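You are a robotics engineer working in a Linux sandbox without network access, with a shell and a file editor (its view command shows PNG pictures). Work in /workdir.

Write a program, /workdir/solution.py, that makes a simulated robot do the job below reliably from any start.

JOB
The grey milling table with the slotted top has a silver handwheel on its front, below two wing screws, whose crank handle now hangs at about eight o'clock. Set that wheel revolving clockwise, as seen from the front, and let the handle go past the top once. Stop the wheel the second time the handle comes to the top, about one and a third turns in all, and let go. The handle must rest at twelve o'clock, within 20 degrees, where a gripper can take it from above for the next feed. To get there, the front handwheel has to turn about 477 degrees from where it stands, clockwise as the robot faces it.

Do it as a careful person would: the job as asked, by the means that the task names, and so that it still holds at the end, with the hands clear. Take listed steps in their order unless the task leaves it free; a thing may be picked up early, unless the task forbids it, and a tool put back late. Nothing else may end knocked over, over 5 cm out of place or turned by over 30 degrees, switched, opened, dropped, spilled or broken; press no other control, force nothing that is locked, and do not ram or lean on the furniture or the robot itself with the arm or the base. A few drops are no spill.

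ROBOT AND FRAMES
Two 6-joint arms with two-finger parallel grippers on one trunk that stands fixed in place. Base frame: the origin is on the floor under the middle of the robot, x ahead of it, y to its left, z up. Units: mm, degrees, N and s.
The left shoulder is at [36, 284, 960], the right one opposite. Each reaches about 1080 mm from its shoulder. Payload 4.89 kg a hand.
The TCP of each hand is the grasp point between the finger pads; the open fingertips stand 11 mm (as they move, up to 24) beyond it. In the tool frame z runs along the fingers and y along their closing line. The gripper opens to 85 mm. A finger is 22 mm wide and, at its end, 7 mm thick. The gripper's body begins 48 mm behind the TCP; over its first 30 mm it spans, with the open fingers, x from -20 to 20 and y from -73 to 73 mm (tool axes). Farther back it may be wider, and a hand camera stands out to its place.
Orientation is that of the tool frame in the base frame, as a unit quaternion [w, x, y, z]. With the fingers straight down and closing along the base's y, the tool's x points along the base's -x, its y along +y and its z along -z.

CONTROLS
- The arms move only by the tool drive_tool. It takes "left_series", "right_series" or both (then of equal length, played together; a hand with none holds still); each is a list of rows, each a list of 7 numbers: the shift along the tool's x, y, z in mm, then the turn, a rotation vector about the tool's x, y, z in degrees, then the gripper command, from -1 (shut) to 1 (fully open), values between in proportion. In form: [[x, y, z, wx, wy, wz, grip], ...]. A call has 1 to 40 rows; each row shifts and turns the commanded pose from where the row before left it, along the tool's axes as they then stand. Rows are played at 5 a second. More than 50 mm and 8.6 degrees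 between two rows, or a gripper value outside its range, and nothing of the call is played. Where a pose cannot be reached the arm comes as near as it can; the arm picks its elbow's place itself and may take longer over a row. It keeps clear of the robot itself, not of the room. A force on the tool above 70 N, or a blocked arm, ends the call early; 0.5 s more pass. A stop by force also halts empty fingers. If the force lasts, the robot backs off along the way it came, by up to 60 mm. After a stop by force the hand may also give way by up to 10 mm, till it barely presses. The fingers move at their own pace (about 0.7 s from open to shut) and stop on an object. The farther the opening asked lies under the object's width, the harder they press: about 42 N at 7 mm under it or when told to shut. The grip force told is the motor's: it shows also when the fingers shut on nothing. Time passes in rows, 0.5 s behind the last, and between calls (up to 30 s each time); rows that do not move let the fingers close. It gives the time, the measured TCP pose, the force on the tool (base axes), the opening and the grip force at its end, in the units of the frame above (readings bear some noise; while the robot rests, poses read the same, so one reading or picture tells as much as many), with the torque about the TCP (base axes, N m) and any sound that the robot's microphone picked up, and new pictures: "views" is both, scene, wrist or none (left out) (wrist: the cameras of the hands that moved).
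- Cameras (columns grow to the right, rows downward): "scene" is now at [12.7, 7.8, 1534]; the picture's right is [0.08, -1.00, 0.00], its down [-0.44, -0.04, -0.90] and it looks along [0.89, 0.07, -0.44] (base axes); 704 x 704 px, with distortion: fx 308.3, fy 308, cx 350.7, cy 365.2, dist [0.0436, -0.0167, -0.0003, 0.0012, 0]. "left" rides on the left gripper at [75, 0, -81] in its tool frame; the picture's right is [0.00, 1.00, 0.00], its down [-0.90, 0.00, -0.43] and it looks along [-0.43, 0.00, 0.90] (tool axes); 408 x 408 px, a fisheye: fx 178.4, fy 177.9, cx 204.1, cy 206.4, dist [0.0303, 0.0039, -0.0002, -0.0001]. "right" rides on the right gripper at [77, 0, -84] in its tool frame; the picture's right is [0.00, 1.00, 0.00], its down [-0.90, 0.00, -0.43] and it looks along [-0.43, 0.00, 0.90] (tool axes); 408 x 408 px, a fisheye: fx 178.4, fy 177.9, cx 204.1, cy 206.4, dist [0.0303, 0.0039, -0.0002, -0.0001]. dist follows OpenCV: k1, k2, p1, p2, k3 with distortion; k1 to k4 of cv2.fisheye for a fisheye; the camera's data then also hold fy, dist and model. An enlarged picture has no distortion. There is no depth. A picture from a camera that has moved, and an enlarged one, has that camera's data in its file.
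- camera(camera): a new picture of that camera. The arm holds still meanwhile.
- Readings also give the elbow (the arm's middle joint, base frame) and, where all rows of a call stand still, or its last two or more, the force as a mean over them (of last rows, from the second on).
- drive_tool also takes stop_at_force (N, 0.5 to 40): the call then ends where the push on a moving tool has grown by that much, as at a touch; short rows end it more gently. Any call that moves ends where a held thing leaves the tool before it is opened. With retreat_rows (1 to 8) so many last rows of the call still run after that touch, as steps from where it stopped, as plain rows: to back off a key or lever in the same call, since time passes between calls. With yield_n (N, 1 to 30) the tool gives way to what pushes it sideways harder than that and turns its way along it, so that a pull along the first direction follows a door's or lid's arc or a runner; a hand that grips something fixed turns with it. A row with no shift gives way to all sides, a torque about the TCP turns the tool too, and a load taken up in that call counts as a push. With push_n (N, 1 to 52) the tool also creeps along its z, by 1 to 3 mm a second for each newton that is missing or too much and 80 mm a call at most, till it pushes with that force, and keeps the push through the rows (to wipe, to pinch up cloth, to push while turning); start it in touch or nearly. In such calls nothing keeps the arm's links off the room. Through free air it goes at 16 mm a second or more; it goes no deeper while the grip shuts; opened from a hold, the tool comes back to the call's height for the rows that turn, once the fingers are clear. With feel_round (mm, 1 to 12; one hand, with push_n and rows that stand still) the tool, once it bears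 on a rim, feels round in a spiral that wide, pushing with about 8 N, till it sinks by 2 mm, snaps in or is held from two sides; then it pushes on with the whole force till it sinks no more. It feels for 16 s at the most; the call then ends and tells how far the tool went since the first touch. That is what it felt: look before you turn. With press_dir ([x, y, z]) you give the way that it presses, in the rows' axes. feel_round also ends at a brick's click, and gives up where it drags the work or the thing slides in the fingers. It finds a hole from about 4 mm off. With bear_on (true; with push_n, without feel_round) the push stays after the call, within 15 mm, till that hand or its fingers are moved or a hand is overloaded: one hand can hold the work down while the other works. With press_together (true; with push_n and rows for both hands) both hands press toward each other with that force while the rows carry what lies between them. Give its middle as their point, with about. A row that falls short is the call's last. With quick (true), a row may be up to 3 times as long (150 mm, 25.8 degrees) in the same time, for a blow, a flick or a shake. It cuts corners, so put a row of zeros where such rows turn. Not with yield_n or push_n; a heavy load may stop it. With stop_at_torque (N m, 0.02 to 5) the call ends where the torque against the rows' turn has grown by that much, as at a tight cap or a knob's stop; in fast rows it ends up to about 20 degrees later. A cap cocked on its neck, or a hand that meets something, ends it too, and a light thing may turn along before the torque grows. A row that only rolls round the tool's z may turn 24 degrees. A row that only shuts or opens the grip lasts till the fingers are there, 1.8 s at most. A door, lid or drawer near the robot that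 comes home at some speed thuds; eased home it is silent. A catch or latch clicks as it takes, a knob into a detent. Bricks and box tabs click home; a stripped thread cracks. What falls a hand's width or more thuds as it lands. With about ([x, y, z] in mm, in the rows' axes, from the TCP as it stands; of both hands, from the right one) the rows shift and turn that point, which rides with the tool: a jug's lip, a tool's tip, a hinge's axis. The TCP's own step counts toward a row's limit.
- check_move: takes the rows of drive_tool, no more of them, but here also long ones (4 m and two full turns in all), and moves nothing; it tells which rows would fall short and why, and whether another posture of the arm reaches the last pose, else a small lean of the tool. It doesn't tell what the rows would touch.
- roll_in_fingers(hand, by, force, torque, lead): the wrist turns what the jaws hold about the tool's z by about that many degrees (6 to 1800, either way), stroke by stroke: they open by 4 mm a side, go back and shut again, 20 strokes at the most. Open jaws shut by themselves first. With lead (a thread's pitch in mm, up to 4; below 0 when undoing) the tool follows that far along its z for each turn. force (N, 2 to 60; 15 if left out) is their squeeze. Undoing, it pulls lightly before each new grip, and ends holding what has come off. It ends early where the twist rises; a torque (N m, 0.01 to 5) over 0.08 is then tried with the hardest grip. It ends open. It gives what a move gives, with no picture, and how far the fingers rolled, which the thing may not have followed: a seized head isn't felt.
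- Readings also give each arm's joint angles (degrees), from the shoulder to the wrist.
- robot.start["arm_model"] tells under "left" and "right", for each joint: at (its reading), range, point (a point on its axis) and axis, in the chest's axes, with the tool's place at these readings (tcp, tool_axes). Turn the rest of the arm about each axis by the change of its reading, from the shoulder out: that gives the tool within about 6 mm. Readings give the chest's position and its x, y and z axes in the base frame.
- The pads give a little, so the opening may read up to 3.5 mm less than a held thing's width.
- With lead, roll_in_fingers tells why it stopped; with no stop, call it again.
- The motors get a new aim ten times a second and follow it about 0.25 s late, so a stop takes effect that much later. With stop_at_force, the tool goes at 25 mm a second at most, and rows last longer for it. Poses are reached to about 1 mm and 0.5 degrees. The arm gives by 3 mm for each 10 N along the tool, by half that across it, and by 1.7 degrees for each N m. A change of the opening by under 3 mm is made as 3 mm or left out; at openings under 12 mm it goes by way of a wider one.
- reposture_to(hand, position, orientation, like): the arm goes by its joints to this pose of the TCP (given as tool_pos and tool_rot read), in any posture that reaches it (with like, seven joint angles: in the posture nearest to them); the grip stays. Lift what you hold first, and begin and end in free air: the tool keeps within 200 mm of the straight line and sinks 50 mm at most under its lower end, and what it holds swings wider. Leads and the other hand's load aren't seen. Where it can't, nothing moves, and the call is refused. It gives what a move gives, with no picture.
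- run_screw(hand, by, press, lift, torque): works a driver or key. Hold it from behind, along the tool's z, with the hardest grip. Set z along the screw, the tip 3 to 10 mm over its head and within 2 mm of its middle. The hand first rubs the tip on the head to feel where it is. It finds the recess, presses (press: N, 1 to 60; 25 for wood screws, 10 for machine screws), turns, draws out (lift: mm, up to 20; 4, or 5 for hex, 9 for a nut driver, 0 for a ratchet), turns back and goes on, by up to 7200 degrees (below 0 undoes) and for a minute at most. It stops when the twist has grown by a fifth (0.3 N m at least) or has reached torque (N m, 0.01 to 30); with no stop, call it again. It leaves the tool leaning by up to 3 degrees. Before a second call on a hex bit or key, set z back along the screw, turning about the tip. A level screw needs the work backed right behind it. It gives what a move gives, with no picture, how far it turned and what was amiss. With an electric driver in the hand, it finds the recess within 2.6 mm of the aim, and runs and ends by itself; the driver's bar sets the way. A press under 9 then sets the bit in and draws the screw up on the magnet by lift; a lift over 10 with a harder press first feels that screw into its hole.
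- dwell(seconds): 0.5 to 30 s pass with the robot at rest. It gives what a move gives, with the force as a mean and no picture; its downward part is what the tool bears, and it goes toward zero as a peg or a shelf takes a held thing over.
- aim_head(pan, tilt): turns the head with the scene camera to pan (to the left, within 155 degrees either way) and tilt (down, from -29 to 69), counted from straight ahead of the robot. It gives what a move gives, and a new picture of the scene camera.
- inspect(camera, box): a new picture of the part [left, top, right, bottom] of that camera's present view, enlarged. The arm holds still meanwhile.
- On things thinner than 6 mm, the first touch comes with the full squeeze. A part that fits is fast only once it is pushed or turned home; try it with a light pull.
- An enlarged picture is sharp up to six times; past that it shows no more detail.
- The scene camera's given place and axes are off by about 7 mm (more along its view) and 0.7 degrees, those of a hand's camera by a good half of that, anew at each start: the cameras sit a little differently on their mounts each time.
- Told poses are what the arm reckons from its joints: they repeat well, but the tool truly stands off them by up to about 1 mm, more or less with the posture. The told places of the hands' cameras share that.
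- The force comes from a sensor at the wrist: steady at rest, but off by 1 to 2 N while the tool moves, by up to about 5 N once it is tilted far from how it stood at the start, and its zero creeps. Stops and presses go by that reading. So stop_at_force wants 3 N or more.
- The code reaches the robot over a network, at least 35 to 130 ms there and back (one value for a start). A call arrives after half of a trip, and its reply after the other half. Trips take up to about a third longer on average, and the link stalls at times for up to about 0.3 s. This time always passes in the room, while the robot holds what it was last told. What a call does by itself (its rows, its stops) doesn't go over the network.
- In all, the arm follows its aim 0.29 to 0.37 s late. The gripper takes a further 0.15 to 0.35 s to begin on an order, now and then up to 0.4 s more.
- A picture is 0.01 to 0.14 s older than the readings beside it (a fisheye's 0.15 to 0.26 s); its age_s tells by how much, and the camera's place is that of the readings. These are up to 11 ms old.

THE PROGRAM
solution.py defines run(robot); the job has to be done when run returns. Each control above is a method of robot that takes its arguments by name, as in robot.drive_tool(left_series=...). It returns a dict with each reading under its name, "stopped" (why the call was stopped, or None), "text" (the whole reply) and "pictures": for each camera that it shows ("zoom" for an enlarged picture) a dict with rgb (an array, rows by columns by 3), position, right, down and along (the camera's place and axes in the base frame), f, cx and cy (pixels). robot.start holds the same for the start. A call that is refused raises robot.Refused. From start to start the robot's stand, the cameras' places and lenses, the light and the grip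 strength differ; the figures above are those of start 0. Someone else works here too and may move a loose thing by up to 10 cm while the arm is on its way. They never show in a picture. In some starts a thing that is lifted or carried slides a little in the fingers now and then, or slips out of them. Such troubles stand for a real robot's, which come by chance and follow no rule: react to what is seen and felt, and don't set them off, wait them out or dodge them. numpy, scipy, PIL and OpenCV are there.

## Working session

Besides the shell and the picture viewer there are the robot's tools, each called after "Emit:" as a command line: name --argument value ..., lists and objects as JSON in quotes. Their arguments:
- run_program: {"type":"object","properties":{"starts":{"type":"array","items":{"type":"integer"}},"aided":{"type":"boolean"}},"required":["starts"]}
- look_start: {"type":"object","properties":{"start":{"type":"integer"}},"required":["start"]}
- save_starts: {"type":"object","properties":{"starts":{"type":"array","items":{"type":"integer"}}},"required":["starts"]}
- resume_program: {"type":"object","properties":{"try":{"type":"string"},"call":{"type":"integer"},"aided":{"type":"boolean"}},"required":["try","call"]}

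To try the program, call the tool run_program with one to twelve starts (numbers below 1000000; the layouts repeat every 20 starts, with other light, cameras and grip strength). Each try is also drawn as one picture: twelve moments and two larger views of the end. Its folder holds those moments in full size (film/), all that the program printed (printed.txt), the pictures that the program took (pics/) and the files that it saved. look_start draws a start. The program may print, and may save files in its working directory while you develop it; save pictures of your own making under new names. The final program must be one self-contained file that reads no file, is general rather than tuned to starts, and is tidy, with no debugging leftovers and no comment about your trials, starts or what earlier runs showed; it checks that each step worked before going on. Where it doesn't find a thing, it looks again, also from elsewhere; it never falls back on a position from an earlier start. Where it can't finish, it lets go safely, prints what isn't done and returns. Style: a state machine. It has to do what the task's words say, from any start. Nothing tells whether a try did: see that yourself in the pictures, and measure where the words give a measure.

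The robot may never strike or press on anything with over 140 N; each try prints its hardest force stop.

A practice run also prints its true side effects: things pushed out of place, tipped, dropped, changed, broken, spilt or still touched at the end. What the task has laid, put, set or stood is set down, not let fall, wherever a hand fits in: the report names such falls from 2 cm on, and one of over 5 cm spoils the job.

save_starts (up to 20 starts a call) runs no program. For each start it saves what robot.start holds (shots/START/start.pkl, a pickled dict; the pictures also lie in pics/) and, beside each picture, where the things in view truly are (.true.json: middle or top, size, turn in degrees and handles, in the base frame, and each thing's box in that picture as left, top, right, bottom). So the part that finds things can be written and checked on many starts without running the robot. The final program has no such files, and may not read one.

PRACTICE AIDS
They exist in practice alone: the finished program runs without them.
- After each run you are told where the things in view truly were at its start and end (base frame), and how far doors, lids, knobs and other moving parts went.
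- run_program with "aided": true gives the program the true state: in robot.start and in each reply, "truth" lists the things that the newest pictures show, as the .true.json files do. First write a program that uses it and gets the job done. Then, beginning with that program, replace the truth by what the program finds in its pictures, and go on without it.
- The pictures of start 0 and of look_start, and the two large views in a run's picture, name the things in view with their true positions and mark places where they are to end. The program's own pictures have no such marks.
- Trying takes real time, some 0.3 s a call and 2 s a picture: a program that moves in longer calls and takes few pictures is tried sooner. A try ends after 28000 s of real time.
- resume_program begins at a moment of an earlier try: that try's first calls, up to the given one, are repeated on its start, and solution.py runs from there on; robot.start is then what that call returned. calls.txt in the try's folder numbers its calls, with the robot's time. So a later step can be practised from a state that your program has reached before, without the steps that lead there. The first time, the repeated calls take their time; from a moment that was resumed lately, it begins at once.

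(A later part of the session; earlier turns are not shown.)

Emit:
run_program --starts '[23,24,25,26,27,28,29,30]' --aided true

```text
start 23: the program ran to its end; ended at 30 s after 23 calls; force stops 0; side effects: none; picture: runs/006_start23/film.png
truly, at the start (base frame, mm): front handwheel middle [797.0, -139.0, 946.0], turned to -0.1 degrees (shut 0.0, open 360.0); front handwheel grip middle [754.0, -108.0, 934.0], turned to 0.0 degrees (shut 0.0, open 360.0); right wing screw middle [863.0, -191.0, 981.0], turned to 0.0 degrees (shut 0.0, open 180.0); left wing screw middle [863.0, -100.0, 981.0], turned to 0.0 degrees (shut 0.0, open 180.0); flange nut middle [789.0, 250.0, 890.0], turned 77.0 degrees; short clamp bolt middle [792.0, 266.0, 891.0], turned 77.0 degrees; digital caliper middle [811.0, 203.0, 884.0], turned -156.0 degrees; short bolt's clamp plate middle [810.0, 281.0, 892.0], slid to 11.0 (shut 0.0, open 66.0); long board middle [887.0, -196.0, 897.0], turned -90.0 degrees; flange nut middle [870.0, 148.0, 895.0], turned -70.0 degrees; slotted table middle [965.0, -162.0, 995.0], slid to -0.0 (shut -95.0, open 115.0); long bolt's clamp plate middle [880.0, 151.0, 898.0], slid to 31.5 (shut 0.0, open 76.0); long clamp bolt middle [877.0, 150.0, 896.0], turned -70.0 degrees; end handwheel middle [964.0, -428.0, 989.0], turned to 0.0 degrees (shut 0.0, open 360.0); saddle middle [964.0, -145.0, 966.0], slid to -0.0 (shut -25.0, open 75.0); caliper slider middle [886.0, 225.0, 889.0], slid to 0.0 (shut 0.0, open 150.0)
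truly, at the end (base frame, mm): front handwheel middle [797.0, -139.0, 946.0], turned to 310.2 degrees (shut 0.0, open 360.0); front handwheel grip middle [754.0, -128.0, 915.0], turned to 310.5 degrees (shut 0.0, open 360.0); right wing screw middle [866.0, -191.0, 981.0], turned to 0.0 degrees (shut 0.0, open 180.0); left wing screw middle [866.0, -100.0, 981.0], turned to 0.0 degrees (shut 0.0, open 180.0); long board middle [887.0, -196.0, 897.0], turned -90.0 degrees; slotted table middle [967.0, -162.0, 995.0], slid to -0.0 (shut -95.0, open 115.0); cross slide table middle [943.0, -145.0, 940.0], turned -90.0 degrees; saddle middle [967.0, -145.0, 966.0], slid to 2.6 (shut -25.0, open 75.0); mitred board middle [975.0, -118.0, 897.0], turned -90.0 degrees; end handwheel middle [967.0, -428.0, 989.0], turned to 0.0 degrees (shut 0.0, open 360.0); narrow bench drawer middle [900.0, -48.0, 773.0], slid to 0.0 (shut 0.0, open 300.0); flange nut middle [789.0, 250.0, 890.0], turned 77.0 degrees; wide bench drawer middle [891.0, -368.0, 768.0], slid to 0.0 (shut 0.0, open 300.0); short clamp bolt middle [792.0, 266.0, 891.0], turned 77.0 degrees; digital caliper middle [811.0, 203.0, 884.0], turned -156.0 degrees; short bolt's clamp plate middle [810.0, 281.0, 892.0], slid to 11.0 (shut 0.0, open 66.0)
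truly, parts that move: front handwheel turns from 0 (shut) to 360 (open) degrees: -0.1 at the start, -0.4 to 310.2 on the way, 310.2 at the end; front handwheel grip turns from 0 (shut) to 360 (open) degrees: 0 at the start, -1.7 to 310.5 on the way, 310.5 at the end; right wing screw turns from 0 (shut) to 180 (open) degrees: 0 at the start, 0 to 0 on the way, 0 at the end; left wing screw turns from 0 (shut) to 180 (open) degrees: 0 at the start, 0 to 0 on the way, 0 at the end; short bolt's clamp plate slides from 0 (shut) to 66 (open) mm: 11 at the start, 11 to 11 on the way, 11 at the end; slotted table slides from -95 (shut) to 115 (open) mm: -0 at the start, -0 to -0 on the way, -0 at the end; long bolt's clamp plate slides from 0 (shut) to 76 (open) mm: 31.5 at the start, 31.5 to 31.8 on the way, 31.8 at the end; end handwheel turns from 0 (shut) to 360 (open) degrees: 0 at the start, 0 to 0 on the way, 0 at the end

start 24: the program ran to its end; ended at 25 s after 23 calls; force stops 0; side effects: none; picture: runs/006_start24/film.png
truly, at the start (base frame, mm): front handwheel middle [747.0, -89.0, 946.0], turned to -0.1 degrees (shut 0.0, open 360.0); right wing screw middle [813.0, -141.0, 981.0], turned to 0.0 degrees (shut 0.0, open 180.0); front handwheel grip middle [704.0, -58.0, 934.0], turned to 0.0 degrees (shut 0.0, open 360.0); left wing screw middle [813.0, -50.0, 981.0], turned to 0.0 degrees (shut 0.0, open 180.0); long board middle [837.0, -146.0, 897.0], turned -90.0 degrees; slotted table middle [915.0, -112.0, 995.0], slid to -0.0 (shut -95.0, open 115.0); saddle middle [914.0, -95.0, 966.0], slid to -0.0 (shut -25.0, open 75.0); cross slide table middle [893.0, -95.0, 940.0], turned -90.0 degrees; end handwheel middle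 [914.0, -378.0, 989.0], turned to 0.0 degrees (shut 0.0, open 360.0); flange nut middle [739.0, 300.0, 890.0], turned 77.0 degrees; short clamp bolt middle [742.0, 316.0, 891.0], turned 77.0 degrees; short bolt's clamp plate middle [760.0, 331.0, 892.0], slid to 11.0 (shut 0.0, open 66.0); wide bench drawer middle [841.0, -318.0, 768.0], slid to 0.0 (shut 0.0, open 300.0); mitred board middle [925.0, -68.0, 897.0], turned -90.0 degrees; digital caliper middle [761.0, 253.0, 884.0], turned -156.0 degrees; flange nut middle [820.0, 198.0, 895.0], turned -70.0 degrees
truly, at the end (base frame, mm): front handwheel middle [747.0, -89.0, 946.0], turned to 33.6 degrees (shut 0.0, open 360.0); front handwheel grip middle [704.0, -57.0, 953.0], turned to 33.0 degrees (shut 0.0, open 360.0); right wing screw middle [814.0, -141.0, 981.0], turned to 0.0 degrees (shut 0.0, open 180.0); left wing screw middle [814.0, -50.0, 981.0], turned to 0.0 degrees (shut 0.0, open 180.0); long board middle [837.0, -146.0, 897.0], turned -90.0 degrees; slotted table middle [915.0, -112.0, 995.0], slid to -0.0 (shut -95.0, open 115.0); cross slide table middle [893.0, -95.0, 940.0], turned -90.0 degrees; saddle middle [914.0, -95.0, 966.0], slid to 0.3 (shut -25.0, open 75.0); mitred board middle [925.0, -68.0, 897.0], turned -90.0 degrees; end handwheel middle [915.0, -378.0, 989.0], turned to 0.0 degrees (shut 0.0, open 360.0); narrow bench drawer middle [850.0, 2.0, 773.0], slid to 0.0 (shut 0.0, open 300.0); flange nut middle [739.0, 300.0, 890.0], turned 77.0 degrees; short clamp bolt middle [742.0, 316.0, 891.0], turned 77.0 degrees; wide bench drawer middle [841.0, -318.0, 768.0], slid to 0.0 (shut 0.0, open 300.0); short bolt's clamp plate middle [760.0, 331.0, 892.0], slid to 11.0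 (shut 0.0, open 66.0); digital caliper middle [761.0, 253.0, 884.0], turned -156.0 degrees
truly, parts that move: front handwheel turns from 0 (shut) to 360 (open) degrees: -0.1 at the start, -0.3 to 33.6 on the way, 33.6 at the end; right wing screw turns from 0 (shut) to 180 (open) degrees: 0 at the start, 0 to 0 on the way, 0 at the end; front handwheel grip turns from 0 (shut) to 360 (open) degrees: 0 at the start, -0.8 to 33 on the way, 33 at the end; left wing screw turns from 0 (shut) to 180 (open) degrees: 0 at the start, 0 to 0 on the way, 0 at the end; slotted table slides from -95 (shut) to 115 (open) mm: -0 at the start, -0 to -0 on the way, -0 at the end; saddle slides from -25 (shut) to 75 (open) mm: -0 at the start, -0 to 0.3 on the way, 0.3 at the end; end handwheel turns from 0 (shut) to 360 (open) degrees: 0 at the start, 0 to 0 on the way, 0 at the end; short bolt's clamp plate slides from 0 (shut) to 66 (open) mm: 11 at the start, 11 to 11 on the way, 11 at the end

start 25: the program ran to its end; ended at 26 s after 23 calls; force stops 0; side effects: none; picture: runs/006_start25/film.png
truly, at the start (base frame, mm): front handwheel middle [797.0, -89.0, 946.0], turned to -0.1 degrees (shut 0.0, open 360.0); front handwheel grip middle [754.0, -58.0, 934.0], turned to 0.0 degrees (shut 0.0, open 360.0); flange nut middle [789.0, 300.0, 890.0], turned 77.0 degrees; short clamp bolt middle [792.0, 316.0, 891.0], turned 77.0 degrees; right wing screw middle [863.0, -141.0, 981.0], turned to 0.0 degrees (shut 0.0, open 180.0); short bolt's clamp plate middle [810.0, 331.0, 892.0], slid to 11.0 (shut 0.0, open 66.0); digital caliper middle [811.0, 253.0, 884.0], turned -156.0 degrees; left wing screw middle [863.0, -50.0, 981.0], turned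 to 0.0 degrees (shut 0.0, open 180.0)
truly, at the end (base frame, mm): front handwheel middle [797.0, -89.0, 946.0], turned to 107.9 degrees (shut 0.0, open 360.0); front handwheel grip middle [754.0, -87.0, 978.0], turned to 104.3 degrees (shut 0.0, open 360.0); right wing screw middle [864.0, -141.0, 981.0], turned to 0.0 degrees (shut 0.0, open 180.0); left wing screw middle [864.0, -50.0, 981.0], turned to 0.0 degrees (shut 0.0, open 180.0); long board middle [887.0, -146.0, 897.0], turned -90.0 degrees; slotted table middle [965.0, -112.0, 995.0], slid to -0.0 (shut -95.0, open 115.0); cross slide table middle [943.0, -95.0, 940.0], turned -90.0 degrees; saddle middle [965.0, -95.0, 966.0], slid to 0.9 (shut -25.0, open 75.0); mitred board middle [975.0, -68.0, 897.0], turned -90.0 degrees; end handwheel middle [965.0, -378.0, 989.0], turned to 0.0 degrees (shut 0.0, open 360.0); narrow bench drawer middle [900.0, 2.0, 773.0], slid to 0.0 (shut 0.0, open 300.0); wide bench drawer middle [891.0, -318.0, 768.0], slid to 0.0 (shut 0.0, open 300.0); flange nut middle [789.0, 300.0, 890.0], turned 77.0 degrees; short clamp bolt middle [792.0, 316.0, 891.0], turned 77.0 degrees; flange nut middle [870.0, 198.0, 895.0], turned -70.0 degrees; long bolt's clamp plate middle [880.0, 201.0, 898.0], slid to 31.7 (shut 0.0, open 76.0)
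truly, parts that move: front handwheel turns from 0 (shut) to 360 (open) degrees: -0.1 at the start, -0.8 to 107.9 on the way, 107.9 at the end; front handwheel grip turns from 0 (shut) to 360 (open) degrees: 0 at the start, -4.7 to 104.3 on the way, 104.3 at the end; right wing screw turns from 0 (shut) to 180 (open) degrees: 0 at the start, 0 to 0 on the way, 0 at the end; short bolt's clamp plate slides from 0 (shut) to 66 (open) mm: 11 at the start, 11 to 11 on the way, 11 at the end; left wing screw turns from 0 (shut) to 180 (open) degrees: 0 at the start, 0 to 0 on the way, 0 at the end; slotted table slides from -95 (shut) to 115 (open) mm: -0 at the start, -0 to -0 on the way, -0 at the end; saddle slides from -25 (shut) to 75 (open) mm: -0 at the start, -0 to 0.9 on the way, 0.9 at the end; end handwheel turns from 0 (shut) to 360 (open) degrees: 0 at the start, 0 to 0 on the way, 0 at the end

start 26: the program ran to its end; ended at 26 s after 23 calls; force stops 0; side effects: none; picture: runs/006_start26/film.png
truly, at the start (base frame, mm): front handwheel middle [797.0, -139.0, 946.0], turned to -0.1 degrees (shut 0.0, open 360.0); front handwheel grip middle [754.0, -108.0, 934.0], turned to 0.0 degrees (shut 0.0, open 360.0); right wing screw middle [863.0, -191.0, 981.0], turned to 0.0 degrees (shut 0.0, open 180.0); flange nut middle [789.0, 250.0, 890.0], turned 77.0 degrees; left wing screw middle [863.0, -100.0, 981.0], turned to 0.0 degrees (shut 0.0, open 180.0); short clamp bolt middle [792.0, 266.0, 891.0], turned 77.0 degrees; short bolt's clamp plate middle [810.0, 281.0, 892.0], slid to 11.0 (shut 0.0, open 66.0); digital caliper middle [811.0, 203.0, 884.0], turned -156.0 degrees; long board middle [887.0, -196.0, 897.0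], turned -90.0 degrees; flange nut middle [870.0, 148.0, 895.0], turned -70.0 degrees; long bolt's clamp plate middle [880.0, 151.0, 898.0], slid to 31.5 (shut 0.0, open 76.0); long clamp bolt middle [877.0, 150.0, 896.0], turned -70.0 degrees; caliper slider middle [886.0, 225.0, 889.0], slid to 0.0 (shut 0.0, open 150.0)
truly, at the end (base frame, mm): front handwheel middle [797.0, -139.0, 946.0], turned to 102.8 degrees (shut 0.0, open 360.0); front handwheel grip middle [754.0, -134.0, 978.0], turned to 100.2 degrees (shut 0.0, open 360.0); right wing screw middle [864.0, -191.0, 981.0], turned to 0.0 degrees (shut 0.0, open 180.0); left wing screw middle [864.0, -100.0, 981.0], turned to 0.0 degrees (shut 0.0, open 180.0); long board middle [887.0, -196.0, 897.0], turned -90.0 degrees; slotted table middle [965.0, -162.0, 995.0], slid to -0.0 (shut -95.0, open 115.0); cross slide table middle [943.0, -145.0, 940.0], turned -90.0 degrees; saddle middle [965.0, -145.0, 966.0], slid to 0.9 (shut -25.0, open 75.0); mitred board middle [975.0, -118.0, 897.0], turned -90.0 degrees; end handwheel middle [965.0, -428.0, 989.0], turned to 0.0 degrees (shut 0.0, open 360.0); narrow bench drawer middle [900.0, -48.0, 773.0], slid to 0.0 (shut 0.0, open 300.0); flange nut middle [789.0, 250.0, 890.0], turned 77.0 degrees; wide bench drawer middle [891.0, -368.0, 768.0], slid to 0.0 (shut 0.0, open 300.0); short clamp bolt middle [792.0, 266.0, 891.0], turned 77.0 degrees; short bolt's clamp plate middle [810.0, 281.0, 892.0], slid to 11.0 (shut 0.0, open 66.0); digital caliper middle [811.0, 203.0, 884.0], turned -156.0 degrees
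truly, parts that move: front handwheel turns from 0 (shut) to 360 (open) degrees: -0.1 at the start, -0.8 to 102.8 on the way, 102.8 at the end; front handwheel grip turns from 0 (shut) to 360 (open) degrees: 0 at the start, -3.3 to 100.2 on the way, 100.2 at the end; right wing screw turns from 0 (shut) to 180 (open) degrees: 0 at the start, 0 to 0 on the way, 0 at the end; left wing screw turns from 0 (shut) to 180 (open) degrees: 0 at the start, 0 to 0 on the way, 0 at the end; short bolt's clamp plate slides from 0 (shut) to 66 (open) mm: 11 at the start, 11 to 11 on the way, 11 at the end; long bolt's clamp plate slides from 0 (shut) to 76 (open) mm: 31.5 at the start, 31.5 to 31.7 on the way, 31.7 at the end; caliper slider slides from 0 (shut) to 150 (open) mm: 0 at the start, 0 to 0 on the way, 0 at the end; slotted table slides from -95 (shut) to 115 (open) mm: -0 at the start, -0 to -0 on the way, -0 at the end

start 27: the program ran to its end; ended at 26 s after 23 calls; force stops 0; side effects: none; picture: runs/006_start27/film.png
truly, at the start (base frame, mm): front handwheel middle [747.0, -89.0, 946.0], turned to -0.1 degrees (shut 0.0, open 360.0); flange nut middle [739.0, 300.0, 890.0], turned 77.0 degrees; short clamp bolt middle [742.0, 316.0, 891.0], turned 77.0 degrees; short bolt's clamp plate middle [760.0, 332.0, 892.0], slid to 11.0 (shut 0.0, open 66.0); digital caliper middle [761.0, 253.0, 884.0], turned -156.0 degrees; flange nut middle [820.0, 198.0, 895.0], turned -70.0 degrees; long bolt's clamp plate middle [830.0, 201.0, 898.0], slid to 31.5 (shut 0.0, open 76.0); caliper slider middle [836.0, 275.0, 889.0], slid to 0.0 (shut 0.0, open 150.0); long clamp bolt middle [827.0, 200.0, 896.0], turned -70.0 degrees; large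 brass washer middle [821.0, 394.0, 881.0], turned -90.0 degrees; spanner middle [878.0, 334.0, 884.0], turned -22.0 degrees; small plastic bag middle [806.0, 441.0, 883.0]; front handwheel grip middle [704.0, -58.0, 934.0], turned to 0.0 degrees (shut 0.0, open 360.0); long-nose pliers middle [916.0, 317.0, 893.0], turned -22.0 degrees; tin lid middle [908.0, 234.0, 893.0], turned -90.0 degrees; spanner middle [896.0, 361.0, 884.0], turned -14.0 degrees
truly, at the end (base frame, mm): front handwheel middle [747.0, -89.0, 946.0], turned to 108.3 degrees (shut 0.0, open 360.0); front handwheel grip middle [704.0, -87.0, 978.0], turned to 107.1 degrees (shut 0.0, open 360.0); right wing screw middle [814.0, -141.0, 981.0], turned to 0.0 degrees (shut 0.0, open 180.0); left wing screw middle [814.0, -50.0, 981.0], turned to 0.0 degrees (shut 0.0, open 180.0); flange nut middle [739.0, 300.0, 890.0], turned 77.0 degrees; short clamp bolt middle [742.0, 316.0, 891.0], turned 77.0 degrees; short bolt's clamp plate middle [760.0, 332.0, 892.0], slid to 11.0 (shut 0.0, open 66.0); digital caliper middle [761.0, 253.0, 884.0], turned -156.0 degrees; long board middle [837.0, -146.0, 897.0], turned -90.0 degrees; flange nut middle [820.0, 198.0, 895.0], turned -70.0 degrees; long bolt's clamp plate middle [830.0, 201.0, 898.0], slid to 31.6 (shut 0.0, open 76.0); caliper slider middle [836.0, 275.0, 889.0], slid to 0.0 (shut 0.0, open 150.0); long clamp bolt middle [827.0, 200.0, 896.0], turned -70.0 degrees; slotted table middle [915.0, -111.0, 995.0], slid to -0.0 (shut -95.0, open 115.0); large brass washer middle [821.0, 394.0, 881.0], turned -90.0 degrees; cross slide table middle [893.0, -95.0, 940.0], turned -90.0 degrees
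truly, parts that move: front handwheel turns from 0 (shut) to 360 (open) degrees: -0.1 at the start, -0.1 to 108.3 on the way, 108.3 at the end; short bolt's clamp plate slides from 0 (shut) to 66 (open) mm: 11 at the start, 11 to 11 on the way, 11 at the end; long bolt's clamp plate slides from 0 (shut) to 76 (open) mm: 31.5 at the start, 31.5 to 31.6 on the way, 31.6 at the end; caliper slider slides from 0 (shut) to 150 (open) mm: 0 at the start, 0 to 0 on the way, 0 at the end; front handwheel grip turns from 0 (shut) to 360 (open) degrees: 0 at the start, -1 to 107.1 on the way, 107.1 at the end; pliers arm turns from 0 (shut) to 28 (open) degrees: 0 at the start, 0 to 0 on the way, 0 at the end; right wing screw turns from 0 (shut) to 180 (open) degrees: 0 at the start, 0 to 0 on the way, 0 at the end; left wing screw turns from 0 (shut) to 180 (open) degrees: 0 at the start, 0 to 0 on the way, 0 at the end

start 28: the program ran to its end; ended at 26 s after 23 calls; force stops 0; side effects: none; picture: runs/006_start28/film.png
truly, at the start (base frame, mm): front handwheel middle [797.0, -89.0, 946.0], turned to -0.1 degrees (shut 0.0, open 360.0); front handwheel grip middle [754.0, -58.0, 934.0], turned to 0.0 degrees (shut 0.0, open 360.0); flange nut middle [789.0, 300.0, 890.0], turned 77.0 degrees; right wing screw middle [864.0, -141.0, 981.0], turned to 0.0 degrees (shut 0.0, open 180.0); short clamp bolt middle [792.0, 316.0, 891.0], turned 77.0 degrees; digital caliper middle [811.0, 253.0, 884.0], turned -156.0 degrees; short bolt's clamp plate middle [810.0, 332.0, 892.0], slid to 11.0 (shut 0.0, open 66.0); left wing screw middle [864.0, -50.0, 981.0], turned to 0.0 degrees (shut 0.0, open 180.0); flange nut middle [870.0, 198.0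, 895.0], turned -70.0 degrees; long bolt's clamp plate middle [880.0, 201.0, 898.0], slid to 31.5 (shut 0.0, open 76.0); long clamp bolt middle [877.0, 200.0, 896.0], turned -70.0 degrees; long board middle [888.0, -146.0, 897.0], turned -90.0 degrees; caliper slider middle [886.0, 275.0, 889.0], slid to 0.0 (shut 0.0, open 150.0); small plastic bag middle [856.0, 441.0, 883.0]; spanner middle [928.0, 334.0, 884.0], turned -22.0 degrees; slotted table middle [965.0, -111.0, 995.0], slid to -0.0 (shut -95.0, open 115.0)
truly, at the end (base frame, mm): front handwheel middle [797.0, -89.0, 946.0], turned to 106.2 degrees (shut 0.0, open 360.0); front handwheel grip middle [754.0, -86.0, 978.0], turned to 104.0 degrees (shut 0.0, open 360.0); right wing screw middle [864.0, -141.0, 981.0], turned to 0.0 degrees (shut 0.0, open 180.0); left wing screw middle [864.0, -50.0, 981.0], turned to 0.0 degrees (shut 0.0, open 180.0); long board middle [888.0, -146.0, 897.0], turned -90.0 degrees; slotted table middle [965.0, -111.0, 995.0], slid to -0.0 (shut -95.0, open 115.0); cross slide table middle [943.0, -95.0, 940.0], turned -90.0 degrees; saddle middle [965.0, -94.0, 966.0], slid to 0.9 (shut -25.0, open 75.0); mitred board middle [976.0, -68.0, 897.0], turned -90.0 degrees; flange nut middle [789.0, 300.0, 890.0], turned 77.0 degrees; short clamp bolt middle [792.0, 316.0, 891.0], turned 77.0 degrees; digital caliper middle [811.0, 253.0, 884.0], turned -156.0 degrees; end handwheel middle [966.0, -378.0, 989.0], turned to 0.0 degrees (shut 0.0, open 360.0); short bolt's clamp plate middle [810.0, 332.0, 892.0], slid to 11.0 (shut 0.0, open 66.0); narrow bench drawer middle [900.0, 2.0, 773.0], slid to 0.0 (shut 0.0, open 300.0); wide bench drawer middle [891.0, -318.0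, 768.0], slid to 0.0 (shut 0.0, open 300.0)
truly, parts that move: front handwheel turns from 0 (shut) to 360 (open) degrees: -0.1 at the start, -0.8 to 106.2 on the way, 106.2 at the end; front handwheel grip turns from 0 (shut) to 360 (open) degrees: 0 at the start, -3.3 to 104 on the way, 104 at the end; right wing screw turns from 0 (shut) to 180 (open) degrees: 0 at the start, 0 to 0 on the way, 0 at the end; short bolt's clamp plate slides from 0 (shut) to 66 (open) mm: 11 at the start, 11 to 11 on the way, 11 at the end; left wing screw turns from 0 (shut) to 180 (open) degrees: 0 at the start, 0 to 0 on the way, 0 at the end; long bolt's clamp plate slides from 0 (shut) to 76 (open) mm: 31.5 at the start, 31.5 to 31.7 on the way, 31.7 at the end; caliper slider slides from 0 (shut) to 150 (open) mm: 0 at the start, 0 to 0 on the way, 0 at the end; slotted table slides from -95 (shut) to 115 (open) mm: -0 at the start, -0 to -0 on the way, -0 at the end

start 29: the program ran to its end; ended at 27 s after 23 calls; force stops 0; side effects: none; picture: runs/006_start29/film.png
truly, at the start (base frame, mm): front handwheel middle [797.0, -139.0, 946.0], turned to -0.1 degrees (shut 0.0, open 360.0); flange nut middle [789.0, 250.0, 890.0], turned 77.0 degrees; short clamp bolt middle [792.0, 266.0, 891.0], turned 77.0 degrees; short bolt's clamp plate middle [810.0, 281.0, 892.0], slid to 11.0 (shut 0.0, open 66.0); digital caliper middle [811.0, 203.0, 884.0], turned -156.0 degrees; front handwheel grip middle [754.0, -108.0, 934.0], turned to 0.0 degrees (shut 0.0, open 360.0); right wing screw middle [863.0, -191.0, 981.0], turned to 0.0 degrees (shut 0.0, open 180.0); flange nut middle [870.0, 148.0, 895.0], turned -70.0 degrees; caliper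 slider middle [886.0, 225.0, 889.0], slid to 0.0 (shut 0.0, open 150.0); small plastic bag middle [856.0, 391.0, 883.0]; long bolt's clamp plate middle [880.0, 151.0, 898.0], slid to 31.5 (shut 0.0, open 76.0); long clamp bolt middle [877.0, 150.0, 896.0], turned -70.0 degrees; left wing screw middle [863.0, -100.0, 981.0], turned to 0.0 degrees (shut 0.0, open 180.0); spanner middle [928.0, 284.0, 884.0], turned -22.0 degrees; long board middle [887.0, -196.0, 897.0], turned -90.0 degrees; abrasive disc middle [924.0, 354.0, 885.0], turned -90.0 degrees
truly, at the end (base frame, mm): front handwheel middle [797.0, -139.0, 946.0], turned to 109.0 degrees (shut 0.0, open 360.0); front handwheel grip middle [754.0, -137.0, 978.0], turned to 105.2 degrees (shut 0.0, open 360.0); right wing screw middle [864.0, -191.0, 981.0], turned to 0.0 degrees (shut 0.0, open 180.0); left wing screw middle [864.0, -100.0, 981.0], turned to 0.0 degrees (shut 0.0, open 180.0); long board middle [887.0, -196.0, 897.0], turned -90.0 degrees; slotted table middle [965.0, -162.0, 995.0], slid to -0.0 (shut -95.0, open 115.0); cross slide table middle [943.0, -145.0, 940.0], turned -90.0 degrees; flange nut middle [789.0, 250.0, 890.0], turned 77.0 degrees; saddle middle [965.0, -145.0, 966.0], slid to 0.9 (shut -25.0, open 75.0); short clamp bolt middle [792.0, 266.0, 891.0], turned 77.0 degrees; short bolt's clamp plate middle [810.0, 281.0, 892.0], slid to 11.0 (shut 0.0, open 66.0); digital caliper middle [811.0, 203.0, 884.0], turned -156.0 degrees; mitred board middle [975.0, -118.0, 897.0], turned -90.0 degrees; flange nut middle [870.0, 148.0, 895.0], turned -70.0 degrees; caliper slider middle [886.0, 225.0, 889.0], slid to 0.0 (shut 0.0, open 150.0); end handwheel middle [965.0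, -428.0, 989.0], turned to 0.0 degrees (shut 0.0, open 360.0)
truly, parts that move: front handwheel turns from 0 (shut) to 360 (open) degrees: -0.1 at the start, -0.1 to 109 on the way, 109 at the end; short bolt's clamp plate slides from 0 (shut) to 66 (open) mm: 11 at the start, 11 to 11 on the way, 11 at the end; front handwheel grip turns from 0 (shut) to 360 (open) degrees: 0 at the start, -2.7 to 105.7 on the way, 105.2 at the end; right wing screw turns from 0 (shut) to 180 (open) degrees: 0 at the start, 0 to 0 on the way, 0 at the end; caliper slider slides from 0 (shut) to 150 (open) mm: 0 at the start, 0 to 0 on the way, 0 at the end; long bolt's clamp plate slides from 0 (shut) to 76 (open) mm: 31.5 at the start, 31.5 to 31.6 on the way, 31.6 at the end; left wing screw turns from 0 (shut) to 180 (open) degrees: 0 at the start, 0 to 0 on the way, 0 at the end; pink grinding wheel turns from 0 (shut) to 360 (open) degrees: -0 at the start, -0 to -0 on the way, -0 at the end

start 30: the program ran to its end; ended at 27 s after 23 calls; force stops 0; side effects: none; picture: runs/006_start30/film.png
truly, at the start (base frame, mm): front handwheel middle [747.0, -89.0, 946.0], turned to -0.1 degrees (shut 0.0, open 360.0); front handwheel grip middle [704.0, -58.0, 934.0], turned to 0.0 degrees (shut 0.0, open 360.0); right wing screw middle [813.0, -141.0, 981.0], turned to 0.0 degrees (shut 0.0, open 180.0); flange nut middle [739.0, 300.0, 890.0], turned 77.0 degrees; short clamp bolt middle [742.0, 316.0, 891.0], turned 77.0 degrees; digital caliper middle [761.0, 253.0, 884.0], turned -156.0 degrees; short bolt's clamp plate middle [760.0, 331.0, 892.0], slid to 11.0 (shut 0.0, open 66.0); left wing screw middle [813.0, -50.0, 981.0], turned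 to 0.0 degrees (shut 0.0, open 180.0); flange nut middle [820.0, 198.0, 895.0], turned -70.0 degrees; long bolt's clamp plate middle [830.0, 201.0, 898.0], slid to 31.5 (shut 0.0, open 76.0); long clamp bolt middle [827.0, 200.0, 896.0], turned -70.0 degrees; long board middle [837.0, -146.0, 897.0], turned -90.0 degrees; caliper slider middle [836.0, 275.0, 889.0], slid to 0.0 (shut 0.0, open 150.0); slotted table middle [915.0, -112.0, 995.0], slid to -0.0 (shut -95.0, open 115.0); large brass washer middle [821.0, 394.0, 881.0], turned -90.0 degrees; cross slide table middle [893.0, -95.0, 940.0], turned -90.0 degrees
truly, at the end (base frame, mm): front handwheel middle [747.0, -89.0, 946.0], turned to 119.3 degrees (shut 0.0, open 360.0); front handwheel grip middle [704.0, -93.0, 978.0], turned to 117.8 degrees (shut 0.0, open 360.0); right wing screw middle [814.0, -141.0, 981.0], turned to 0.0 degrees (shut 0.0, open 180.0); left wing screw middle [814.0, -50.0, 981.0], turned to 0.0 degrees (shut 0.0, open 180.0); long board middle [837.0, -146.0, 897.0], turned -90.0 degrees; slotted table middle [916.0, -112.0, 995.0], slid to -0.0 (shut -95.0, open 115.0); cross slide table middle [893.0, -95.0, 940.0], turned -90.0 degrees; saddle middle [915.0, -95.0, 966.0], slid to 1.0 (shut -25.0, open 75.0); flange nut middle [739.0, 300.0, 890.0], turned 77.0 degrees; mitred board middle [925.0, -68.0, 897.0], turned -90.0 degrees; short clamp bolt middle [742.0, 316.0, 891.0], turned 77.0 degrees; digital caliper middle [761.0, 253.0, 884.0], turned -156.0 degrees; short bolt's clamp plate middle [760.0, 331.0, 892.0], slid to 11.0 (shut 0.0, open 66.0); end handwheel middle [916.0, -378.0, 989.0], turned to 0.0 degrees (shut 0.0, open 360.0); flange nut middle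 [820.0, 198.0, 895.0], turned -70.0 degrees; narrow bench drawer middle [850.0, 2.0, 773.0], slid to 0.0 (shut 0.0, open 300.0)
truly, parts that move: front handwheel turns from 0 (shut) to 360 (open) degrees: -0.1 at the start, -0.5 to 119.3 on the way, 119.3 at the end; front handwheel grip turns from 0 (shut) to 360 (open) degrees: 0 at the start, -1.8 to 117.8 on the way, 117.8 at the end; right wing screw turns from 0 (shut) to 180 (open) degrees: 0 at the start, 0 to 0 on the way, 0 at the end; short bolt's clamp plate slides from 0 (shut) to 66 (open) mm: 11 at the start, 11 to 11 on the way, 11 at the end; left wing screw turns from 0 (shut) to 180 (open) degrees: 0 at the start, 0 to 0 on the way, 0 at the end; long bolt's clamp plate slides from 0 (shut) to 76 (open) mm: 31.5 at the start, 31.5 to 31.7 on the way, 31.7 at the end; caliper slider slides from 0 (shut) to 150 (open) mm: 0 at the start, 0 to 0 on the way, 0 at the end; slotted table slides from -95 (shut) to 115 (open) mm: -0 at the start, -0 to -0 on the way, -0 at the end
```

```bash
cd /workdir; cp solution.py dev/collect.py; cat > dev/m4.py <<'E'
import pickle,numpy as np,cv2,glob
rows=[]
for f in sorted(glob.glob('runs/00[56]_start*/out.pkl'))[1:9:2]:
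    o=pickle.load(open(f,'rb'))
    rows.append(np.hstack([cv2.resize(o['zoom']['rgb'],(300,300),interpolation=cv2.INTER_AREA)]+[cv2.resize(o['views'][i]['pic']['rgb'],(300,300),interpolation=cv2.INTER_AREA) for i in (0,2,3,4)]))
cv2.imwrite('dev/m2.png',np.vstack(rows)[...,::-1])
E
python3 dev/m4.py
```

```text
(no output)
```

View /workdir/dev/m2.png

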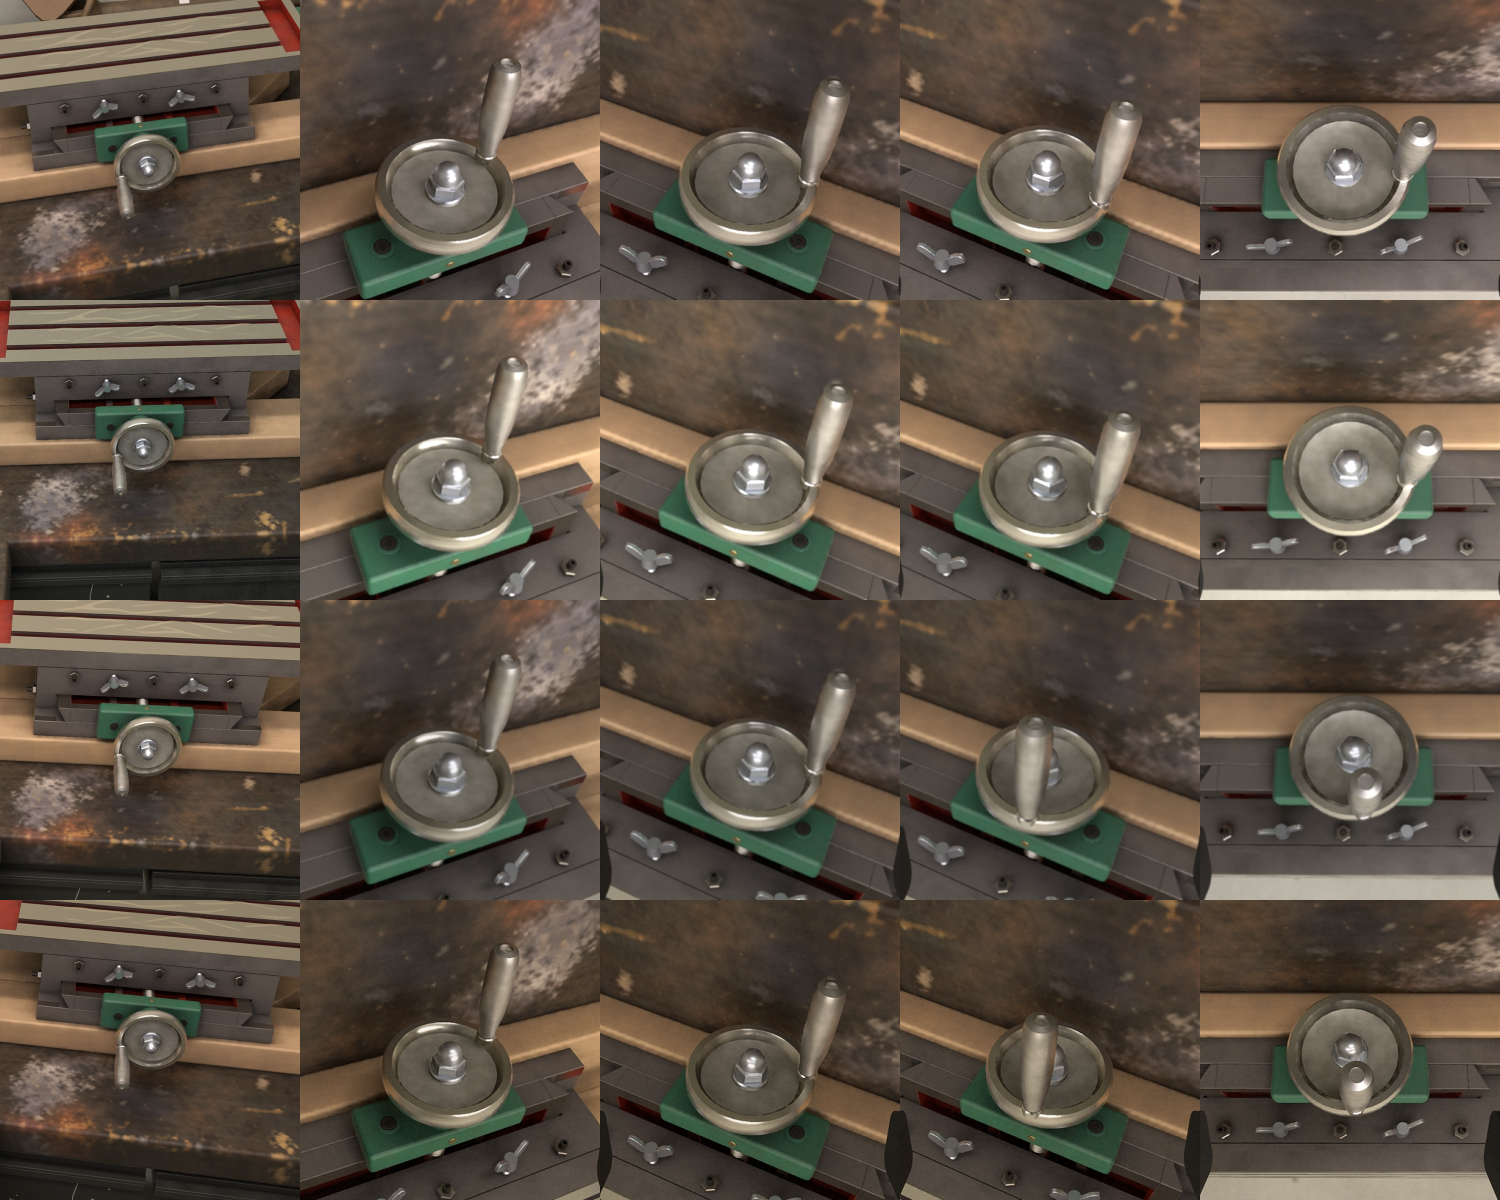

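```bash
cd /workdir; cat > dev/vis0.py <<'E'
import pickle,numpy as np,cv2,glob
from scipy.optimize import minimize
from scipy.ndimage import map_coordinates
np.set_printoptions(precision=2,suppress=True,linewidth=200)
def proj(P,X):
    d=X-P['position'];z=d@P['along'];return np.stack([P['cx']+P['f']*(d@P['right'])/z,P['cy']+P['f']*(d@P['down'])/z],-1)
def field(rgb,sigma,eps):
    im=cv2.GaussianBlur(np.log(rgb.astype(np.float32)+12),(0,0),sigma)
    gx=cv2.Sobel(im,cv2.CV_32F,1,0)*sigma/8;gy=cv2.Sobel(im,cv2.CV_32F,0,1)*sigma/8
    xx,yy,xy=(gx*gx).mean(2),(gy*gy).mean(2),(gx*gy).mean(2)
    n=xx+yy+eps**2
    return (xx-yy)/n,2*xy/n
def resp(P,F,X,T):
    p=proj(P,X);t=proj(P,X+0.5*T)-p;t/=np.linalg.norm(t,axis=-1,keepdims=True)+1e-9
    c=[p[...,1],p[...,0]]
    return -(map_coordinates(F[0],c,order=1)*(t[...,0]**2-t[...,1]**2)+map_coordinates(F[1],c,order=1)*2*t[...,0]*t[...,1])
def ring(x,r,n=60):
    a=np.linspace(0,2*np.pi,n,endpoint=False)
    return np.stack([np.full(n,x),r*np.cos(a),r*np.sin(a)],1),np.stack([0*a,-np.sin(a),np.cos(a)],1)
if __name__=='__main__':
    R=[ring(0,36.2),ring(0,32.1),ring(6.3,29),ring(5.6,10.8,20)]
    X=np.vstack([r[0] for r in R]);T=np.vstack([r[1] for r in R])
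    D=[]
    for f in sorted(glob.glob('runs/00[56]_start*/out.pkl')):
        o=pickle.load(open(f,'rb'));rim=o['c']+[-10,0,0];s=''
        for v in o['views']:
            P=v['pic'];F2=field(P['rgb'],2,0.03);F1=field(P['rgb'],1.2,0.05)
            B=np.stack([P['right'],P['down'],P['along']])
            g=np.stack(np.meshgrid(np.arange(-10,10.1,1),np.arange(-10,10.1,1),np.arange(-12,12.1,4)),-1).reshape(-1,3)@B+rim
            sc=resp(P,F2,g[:,None]+X,T).mean(1);c=g[sc.argmax()]
            r=minimize(lambda q:-resp(P,F1,c+q@B+X,T).mean(),np.zeros(3),method='Nelder-Mead',options=dict(initial_simplex=np.vstack([np.zeros(3),np.diag([.5,.5,2])]),xatol=.02,fatol=1e-5))
            c=c+r.x@B;D.append((P,c,v['angle'],v['spec']));s+=f' {(c-rim).round(1)} {-r.fun:.2f}'
        print(f[9:16],s)
    pickle.dump(D,open('dev/fits.pkl','wb'))
E
python3 dev/vis0.py
cat > dev/vis1.py <<'E'
import sys;sys.path.insert(0,'dev')
from vis0 import *
D=pickle.load(open('dev/fits.pkl','rb'))
Fs=[field(d[0]['rgb'],1.2,0.05) for d in D]
def scan(fn,A,B):
    M=np.zeros((len(A),len(B)))
    for (P,c,ang,sp),F in zip(D,Fs):
        X,T=fn(A[:,None,None],B[None,:,None],P,c,ang)
        M+=np.nanmean(resp(P,F,np.nan_to_num(c+X),T)+0*X[...,0],-1)
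    return M/len(D)
def peaks(M,A,B,k):
    from scipy.ndimage import maximum_filter
    i,j=np.nonzero(M==maximum_filter(M,5));o=np.argsort(-M[i,j])[:k]
    return [(round(float(A[i[q]]),1),round(float(B[j[q]]),1),round(float(M[i[q],j[q]]),2)) for q in o]
a=np.linspace(0,2*np.pi,48,endpoint=False)
def st(*v): return np.stack(np.broadcast_arrays(*v),-1)
def rg(x,r,P,c,ang): return st(x,r*np.cos(a),r*np.sin(a)),st(0*a,-np.sin(a),np.cos(a))
A,B=np.arange(-16,22,.4),np.arange(4,42,.2);print('rings',peaks(scan(rg,A,B),A,B,9))
def hc(ang,r=32.5): return np.array([0,-r*np.sin(np.radians(ang)),r*np.cos(np.radians(ang))])
def hr(x,r,P,c,ang): X,T=rg(x,r,P,c,ang);return X+hc(ang),T
A,B=np.arange(-70,-52,.3),np.arange(2,10,.15);print('tip',peaks(scan(hr,A,B),A,B,4))
def hs(x,r,P,c,ang):
    d=P['position']-c-hc(ang);ph=np.arctan2(d[2],d[1])+np.array([-1,1])*np.arccos(r/np.hypot(d[1],d[2]))
    return st(x,r*np.cos(ph),r*np.sin(ph))+hc(ang),np.array([1.,0,0])
A,B=np.arange(-64,0,4.),np.arange(3,11,.1);M=scan(hs,A,B);print('side',[(float(x),round(float(B[m.argmax()]),1),round(float(m.max()),2)) for x,m in zip(A,M)])
y=np.r_[np.linspace(-50,-30,8),np.linspace(30,50,8)]
A,B=np.arange(36,75,.4),np.arange(-25,25,.3);print('ylines',peaks(scan(lambda x,z,*_:(st(x,y,z),np.array([0,1.,0])),A,B),A,B,7))
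z=np.linspace(-13,13,10)
for s in (1,-1):
    A,B=np.arange(36,75,.4),s*np.arange(48,60,.3);print('zlines',peaks(scan(lambda x,y,*_:(st(x,y,z),np.array([0,0,1.])),A,B),A,B,3))
x=np.linspace(48,60,6)
for s in (1,-1):
    A,B=s*np.arange(48,60,.3),np.arange(-25,25,.3);print('xlines',peaks(scan(lambda y,z,*_:(st(x,y,z),np.array([1.,0,0])),A,B),A,B,3))
E
python3 dev/vis1.py
```

```text
start21  [ 6.6  1.2 -0.4] 0.58 [ 4.8 -0.2  0.7] 0.62 [5.2 0.2 0.3] 0.58 [ 5.3 -1.  -0.3] 0.53 [ 5.6 -1.2  0.9] 0.55 [ 5.2 -0.1 -0.8] 0.49
start22  [ 3.2 -1.5  2.6] 0.59 [ 0.5 -1.1  2.6] 0.63 [2.3 0.5 1.5] 0.59 [1.8 0.  2.5] 0.55 [ 0.2 -0.   2.7] 0.62 [ 2.7 -1.3  0.9] 0.57
start23  [ 8.9  3.4 -5.1] 0.55 [ 8.1 -0.5 -1.9] 0.60 [ 6.3 -2.2 -4.3] 0.59 [ 6.6 -2.6 -4.2] 0.56 [ 8.  -1.3 -1.7] 0.60 [ 6.2  1.6 -4.7] 0.57
start24  [3.4 1.3 1.5] 0.55 [1.6 0.4 1.6] 0.61 [2.  1.1 0.2] 0.57 [2.  0.9 0.9] 0.52 [1.1 0.  2. ] 0.60 [2.5 0.7 0.4] 0.53
start25  [-5.8 -1.6  2.2] 0.59 [-8.2 -0.9  0.4] 0.64 [-6.6  0.5  3.7] 0.58 [-6.3  0.4  4.2] 0.49 [-7.9 -1.2  0.4] 0.60 [-7.4 -2.2  2.6] 0.46
start26  [ 5.7  3.4 -4.7] 0.55 [ 4.7  1.5 -2.6] 0.60 [ 4.2 -0.2 -4.4] 0.51 [ 4.4 -0.4 -4.8] 0.45 [ 4.7 -0.  -2.6] 0.54 [-5.7 -2.9  5. ] 0.37
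start27  [ 7.6  5.8 -6.4] 0.53 [10.   1.8 -4. ] 0.60 [ 6.6  0.1 -9.1] 0.53 [ 6.1 -0.1 -8.5] 0.42 [ 9.   1.6 -5. ] 0.54 [ 5.6  5.7 -5.7] 0.38
start28  [ 7.7  1.3 -7.1] 0.35 [12.4 -0.9 -7.2] 0.64 [  8.4  -4.3 -10. ] 0.61 [  8.7  -4.4 -10.7] 0.48 [11.3 -1.4 -6.8] 0.60 [  8.    3.9 -10.6] 0.44
start29  [-1.9 -4.1  3.2] 0.58 [-6.1 -1.3  3.2] 0.60 [-3.5  1.   4.8] 0.59 [-3.6  0.5  6. ] 0.44 [-6.3 -2.1  3.6] 0.56 [-3.  -3.8  4. ] 0.45
start30  [0.9 3.4 2.3] 0.58 [-0.1  4.2  1.6] 0.62 [ 0.1  4.6 -0.1] 0.57 [0.4 4.7 0. ] 0.45 [0.5 4.1 1.2] 0.58 [0.4 3.1 2.6] 0.46
rings [(6.0, 28.8, 0.62), (0.0, 32.2, 0.6), (6.0, 38.2, 0.57), (0.0, 36.2, 0.54), (11.6, 37.4, 0.5), (-5.6, 5.0, 0.45), (8.8, 31.2, 0.43), (7.2, 31.8, 0.43), (10.0, 29.8, 0.42)]
tip [(-64.3, 3.2, 0.39), (-63.1, 6.6, 0.26), (-56.5, 8.0, 0.11), (-54.7, 6.0, 0.11)]
side [(-64.0, 3.0, 0.36), (-60.0, 7.6, 0.42), (-56.0, 6.1, 0.49), (-52.0, 7.7, 0.55), (-48.0, 7.6, 0.51), (-44.0, 7.8, 0.59), (-40.0, 7.9, 0.65), (-36.0, 7.8, 0.65), (-32.0, 7.9, 0.64), (-28.0, 7.7, 0.6), (-24.0, 7.6, 0.64), (-20.0, 7.4, 0.63), (-16.0, 6.9, 0.54), (-12.0, 6.3, 0.51), (-8.0, 5.4, 0.51), (-4.0, 5.1, 0.53)]
ylines [(61.2, 20.0, 0.92), (74.8, 17.9, 0.84), (45.2, 17.6, 0.7), (74.8, 13.1, 0.69), (36.0, 23.3, 0.63), (40.0, 23.3, 0.56), (54.0, 16.1, 0.47)]
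zlines [(48.0, 54.3, 0.38), (62.8, 57.0, 0.08), (68.8, 55.2, 0.07)]
zlines [(46.0, -53.4, 0.53), (51.2, -55.2, 0.48), (55.2, -57.0, 0.26)]
xlines [(53.7, 18.8, 0.75), (54.3, -12.1, 0.4), (54.6, -1.6, 0.39)]
xlines [(-53.4, 18.8, 0.69), (-52.5, -13.3, 0.39), (-54.3, -16.3, 0.38)]
```

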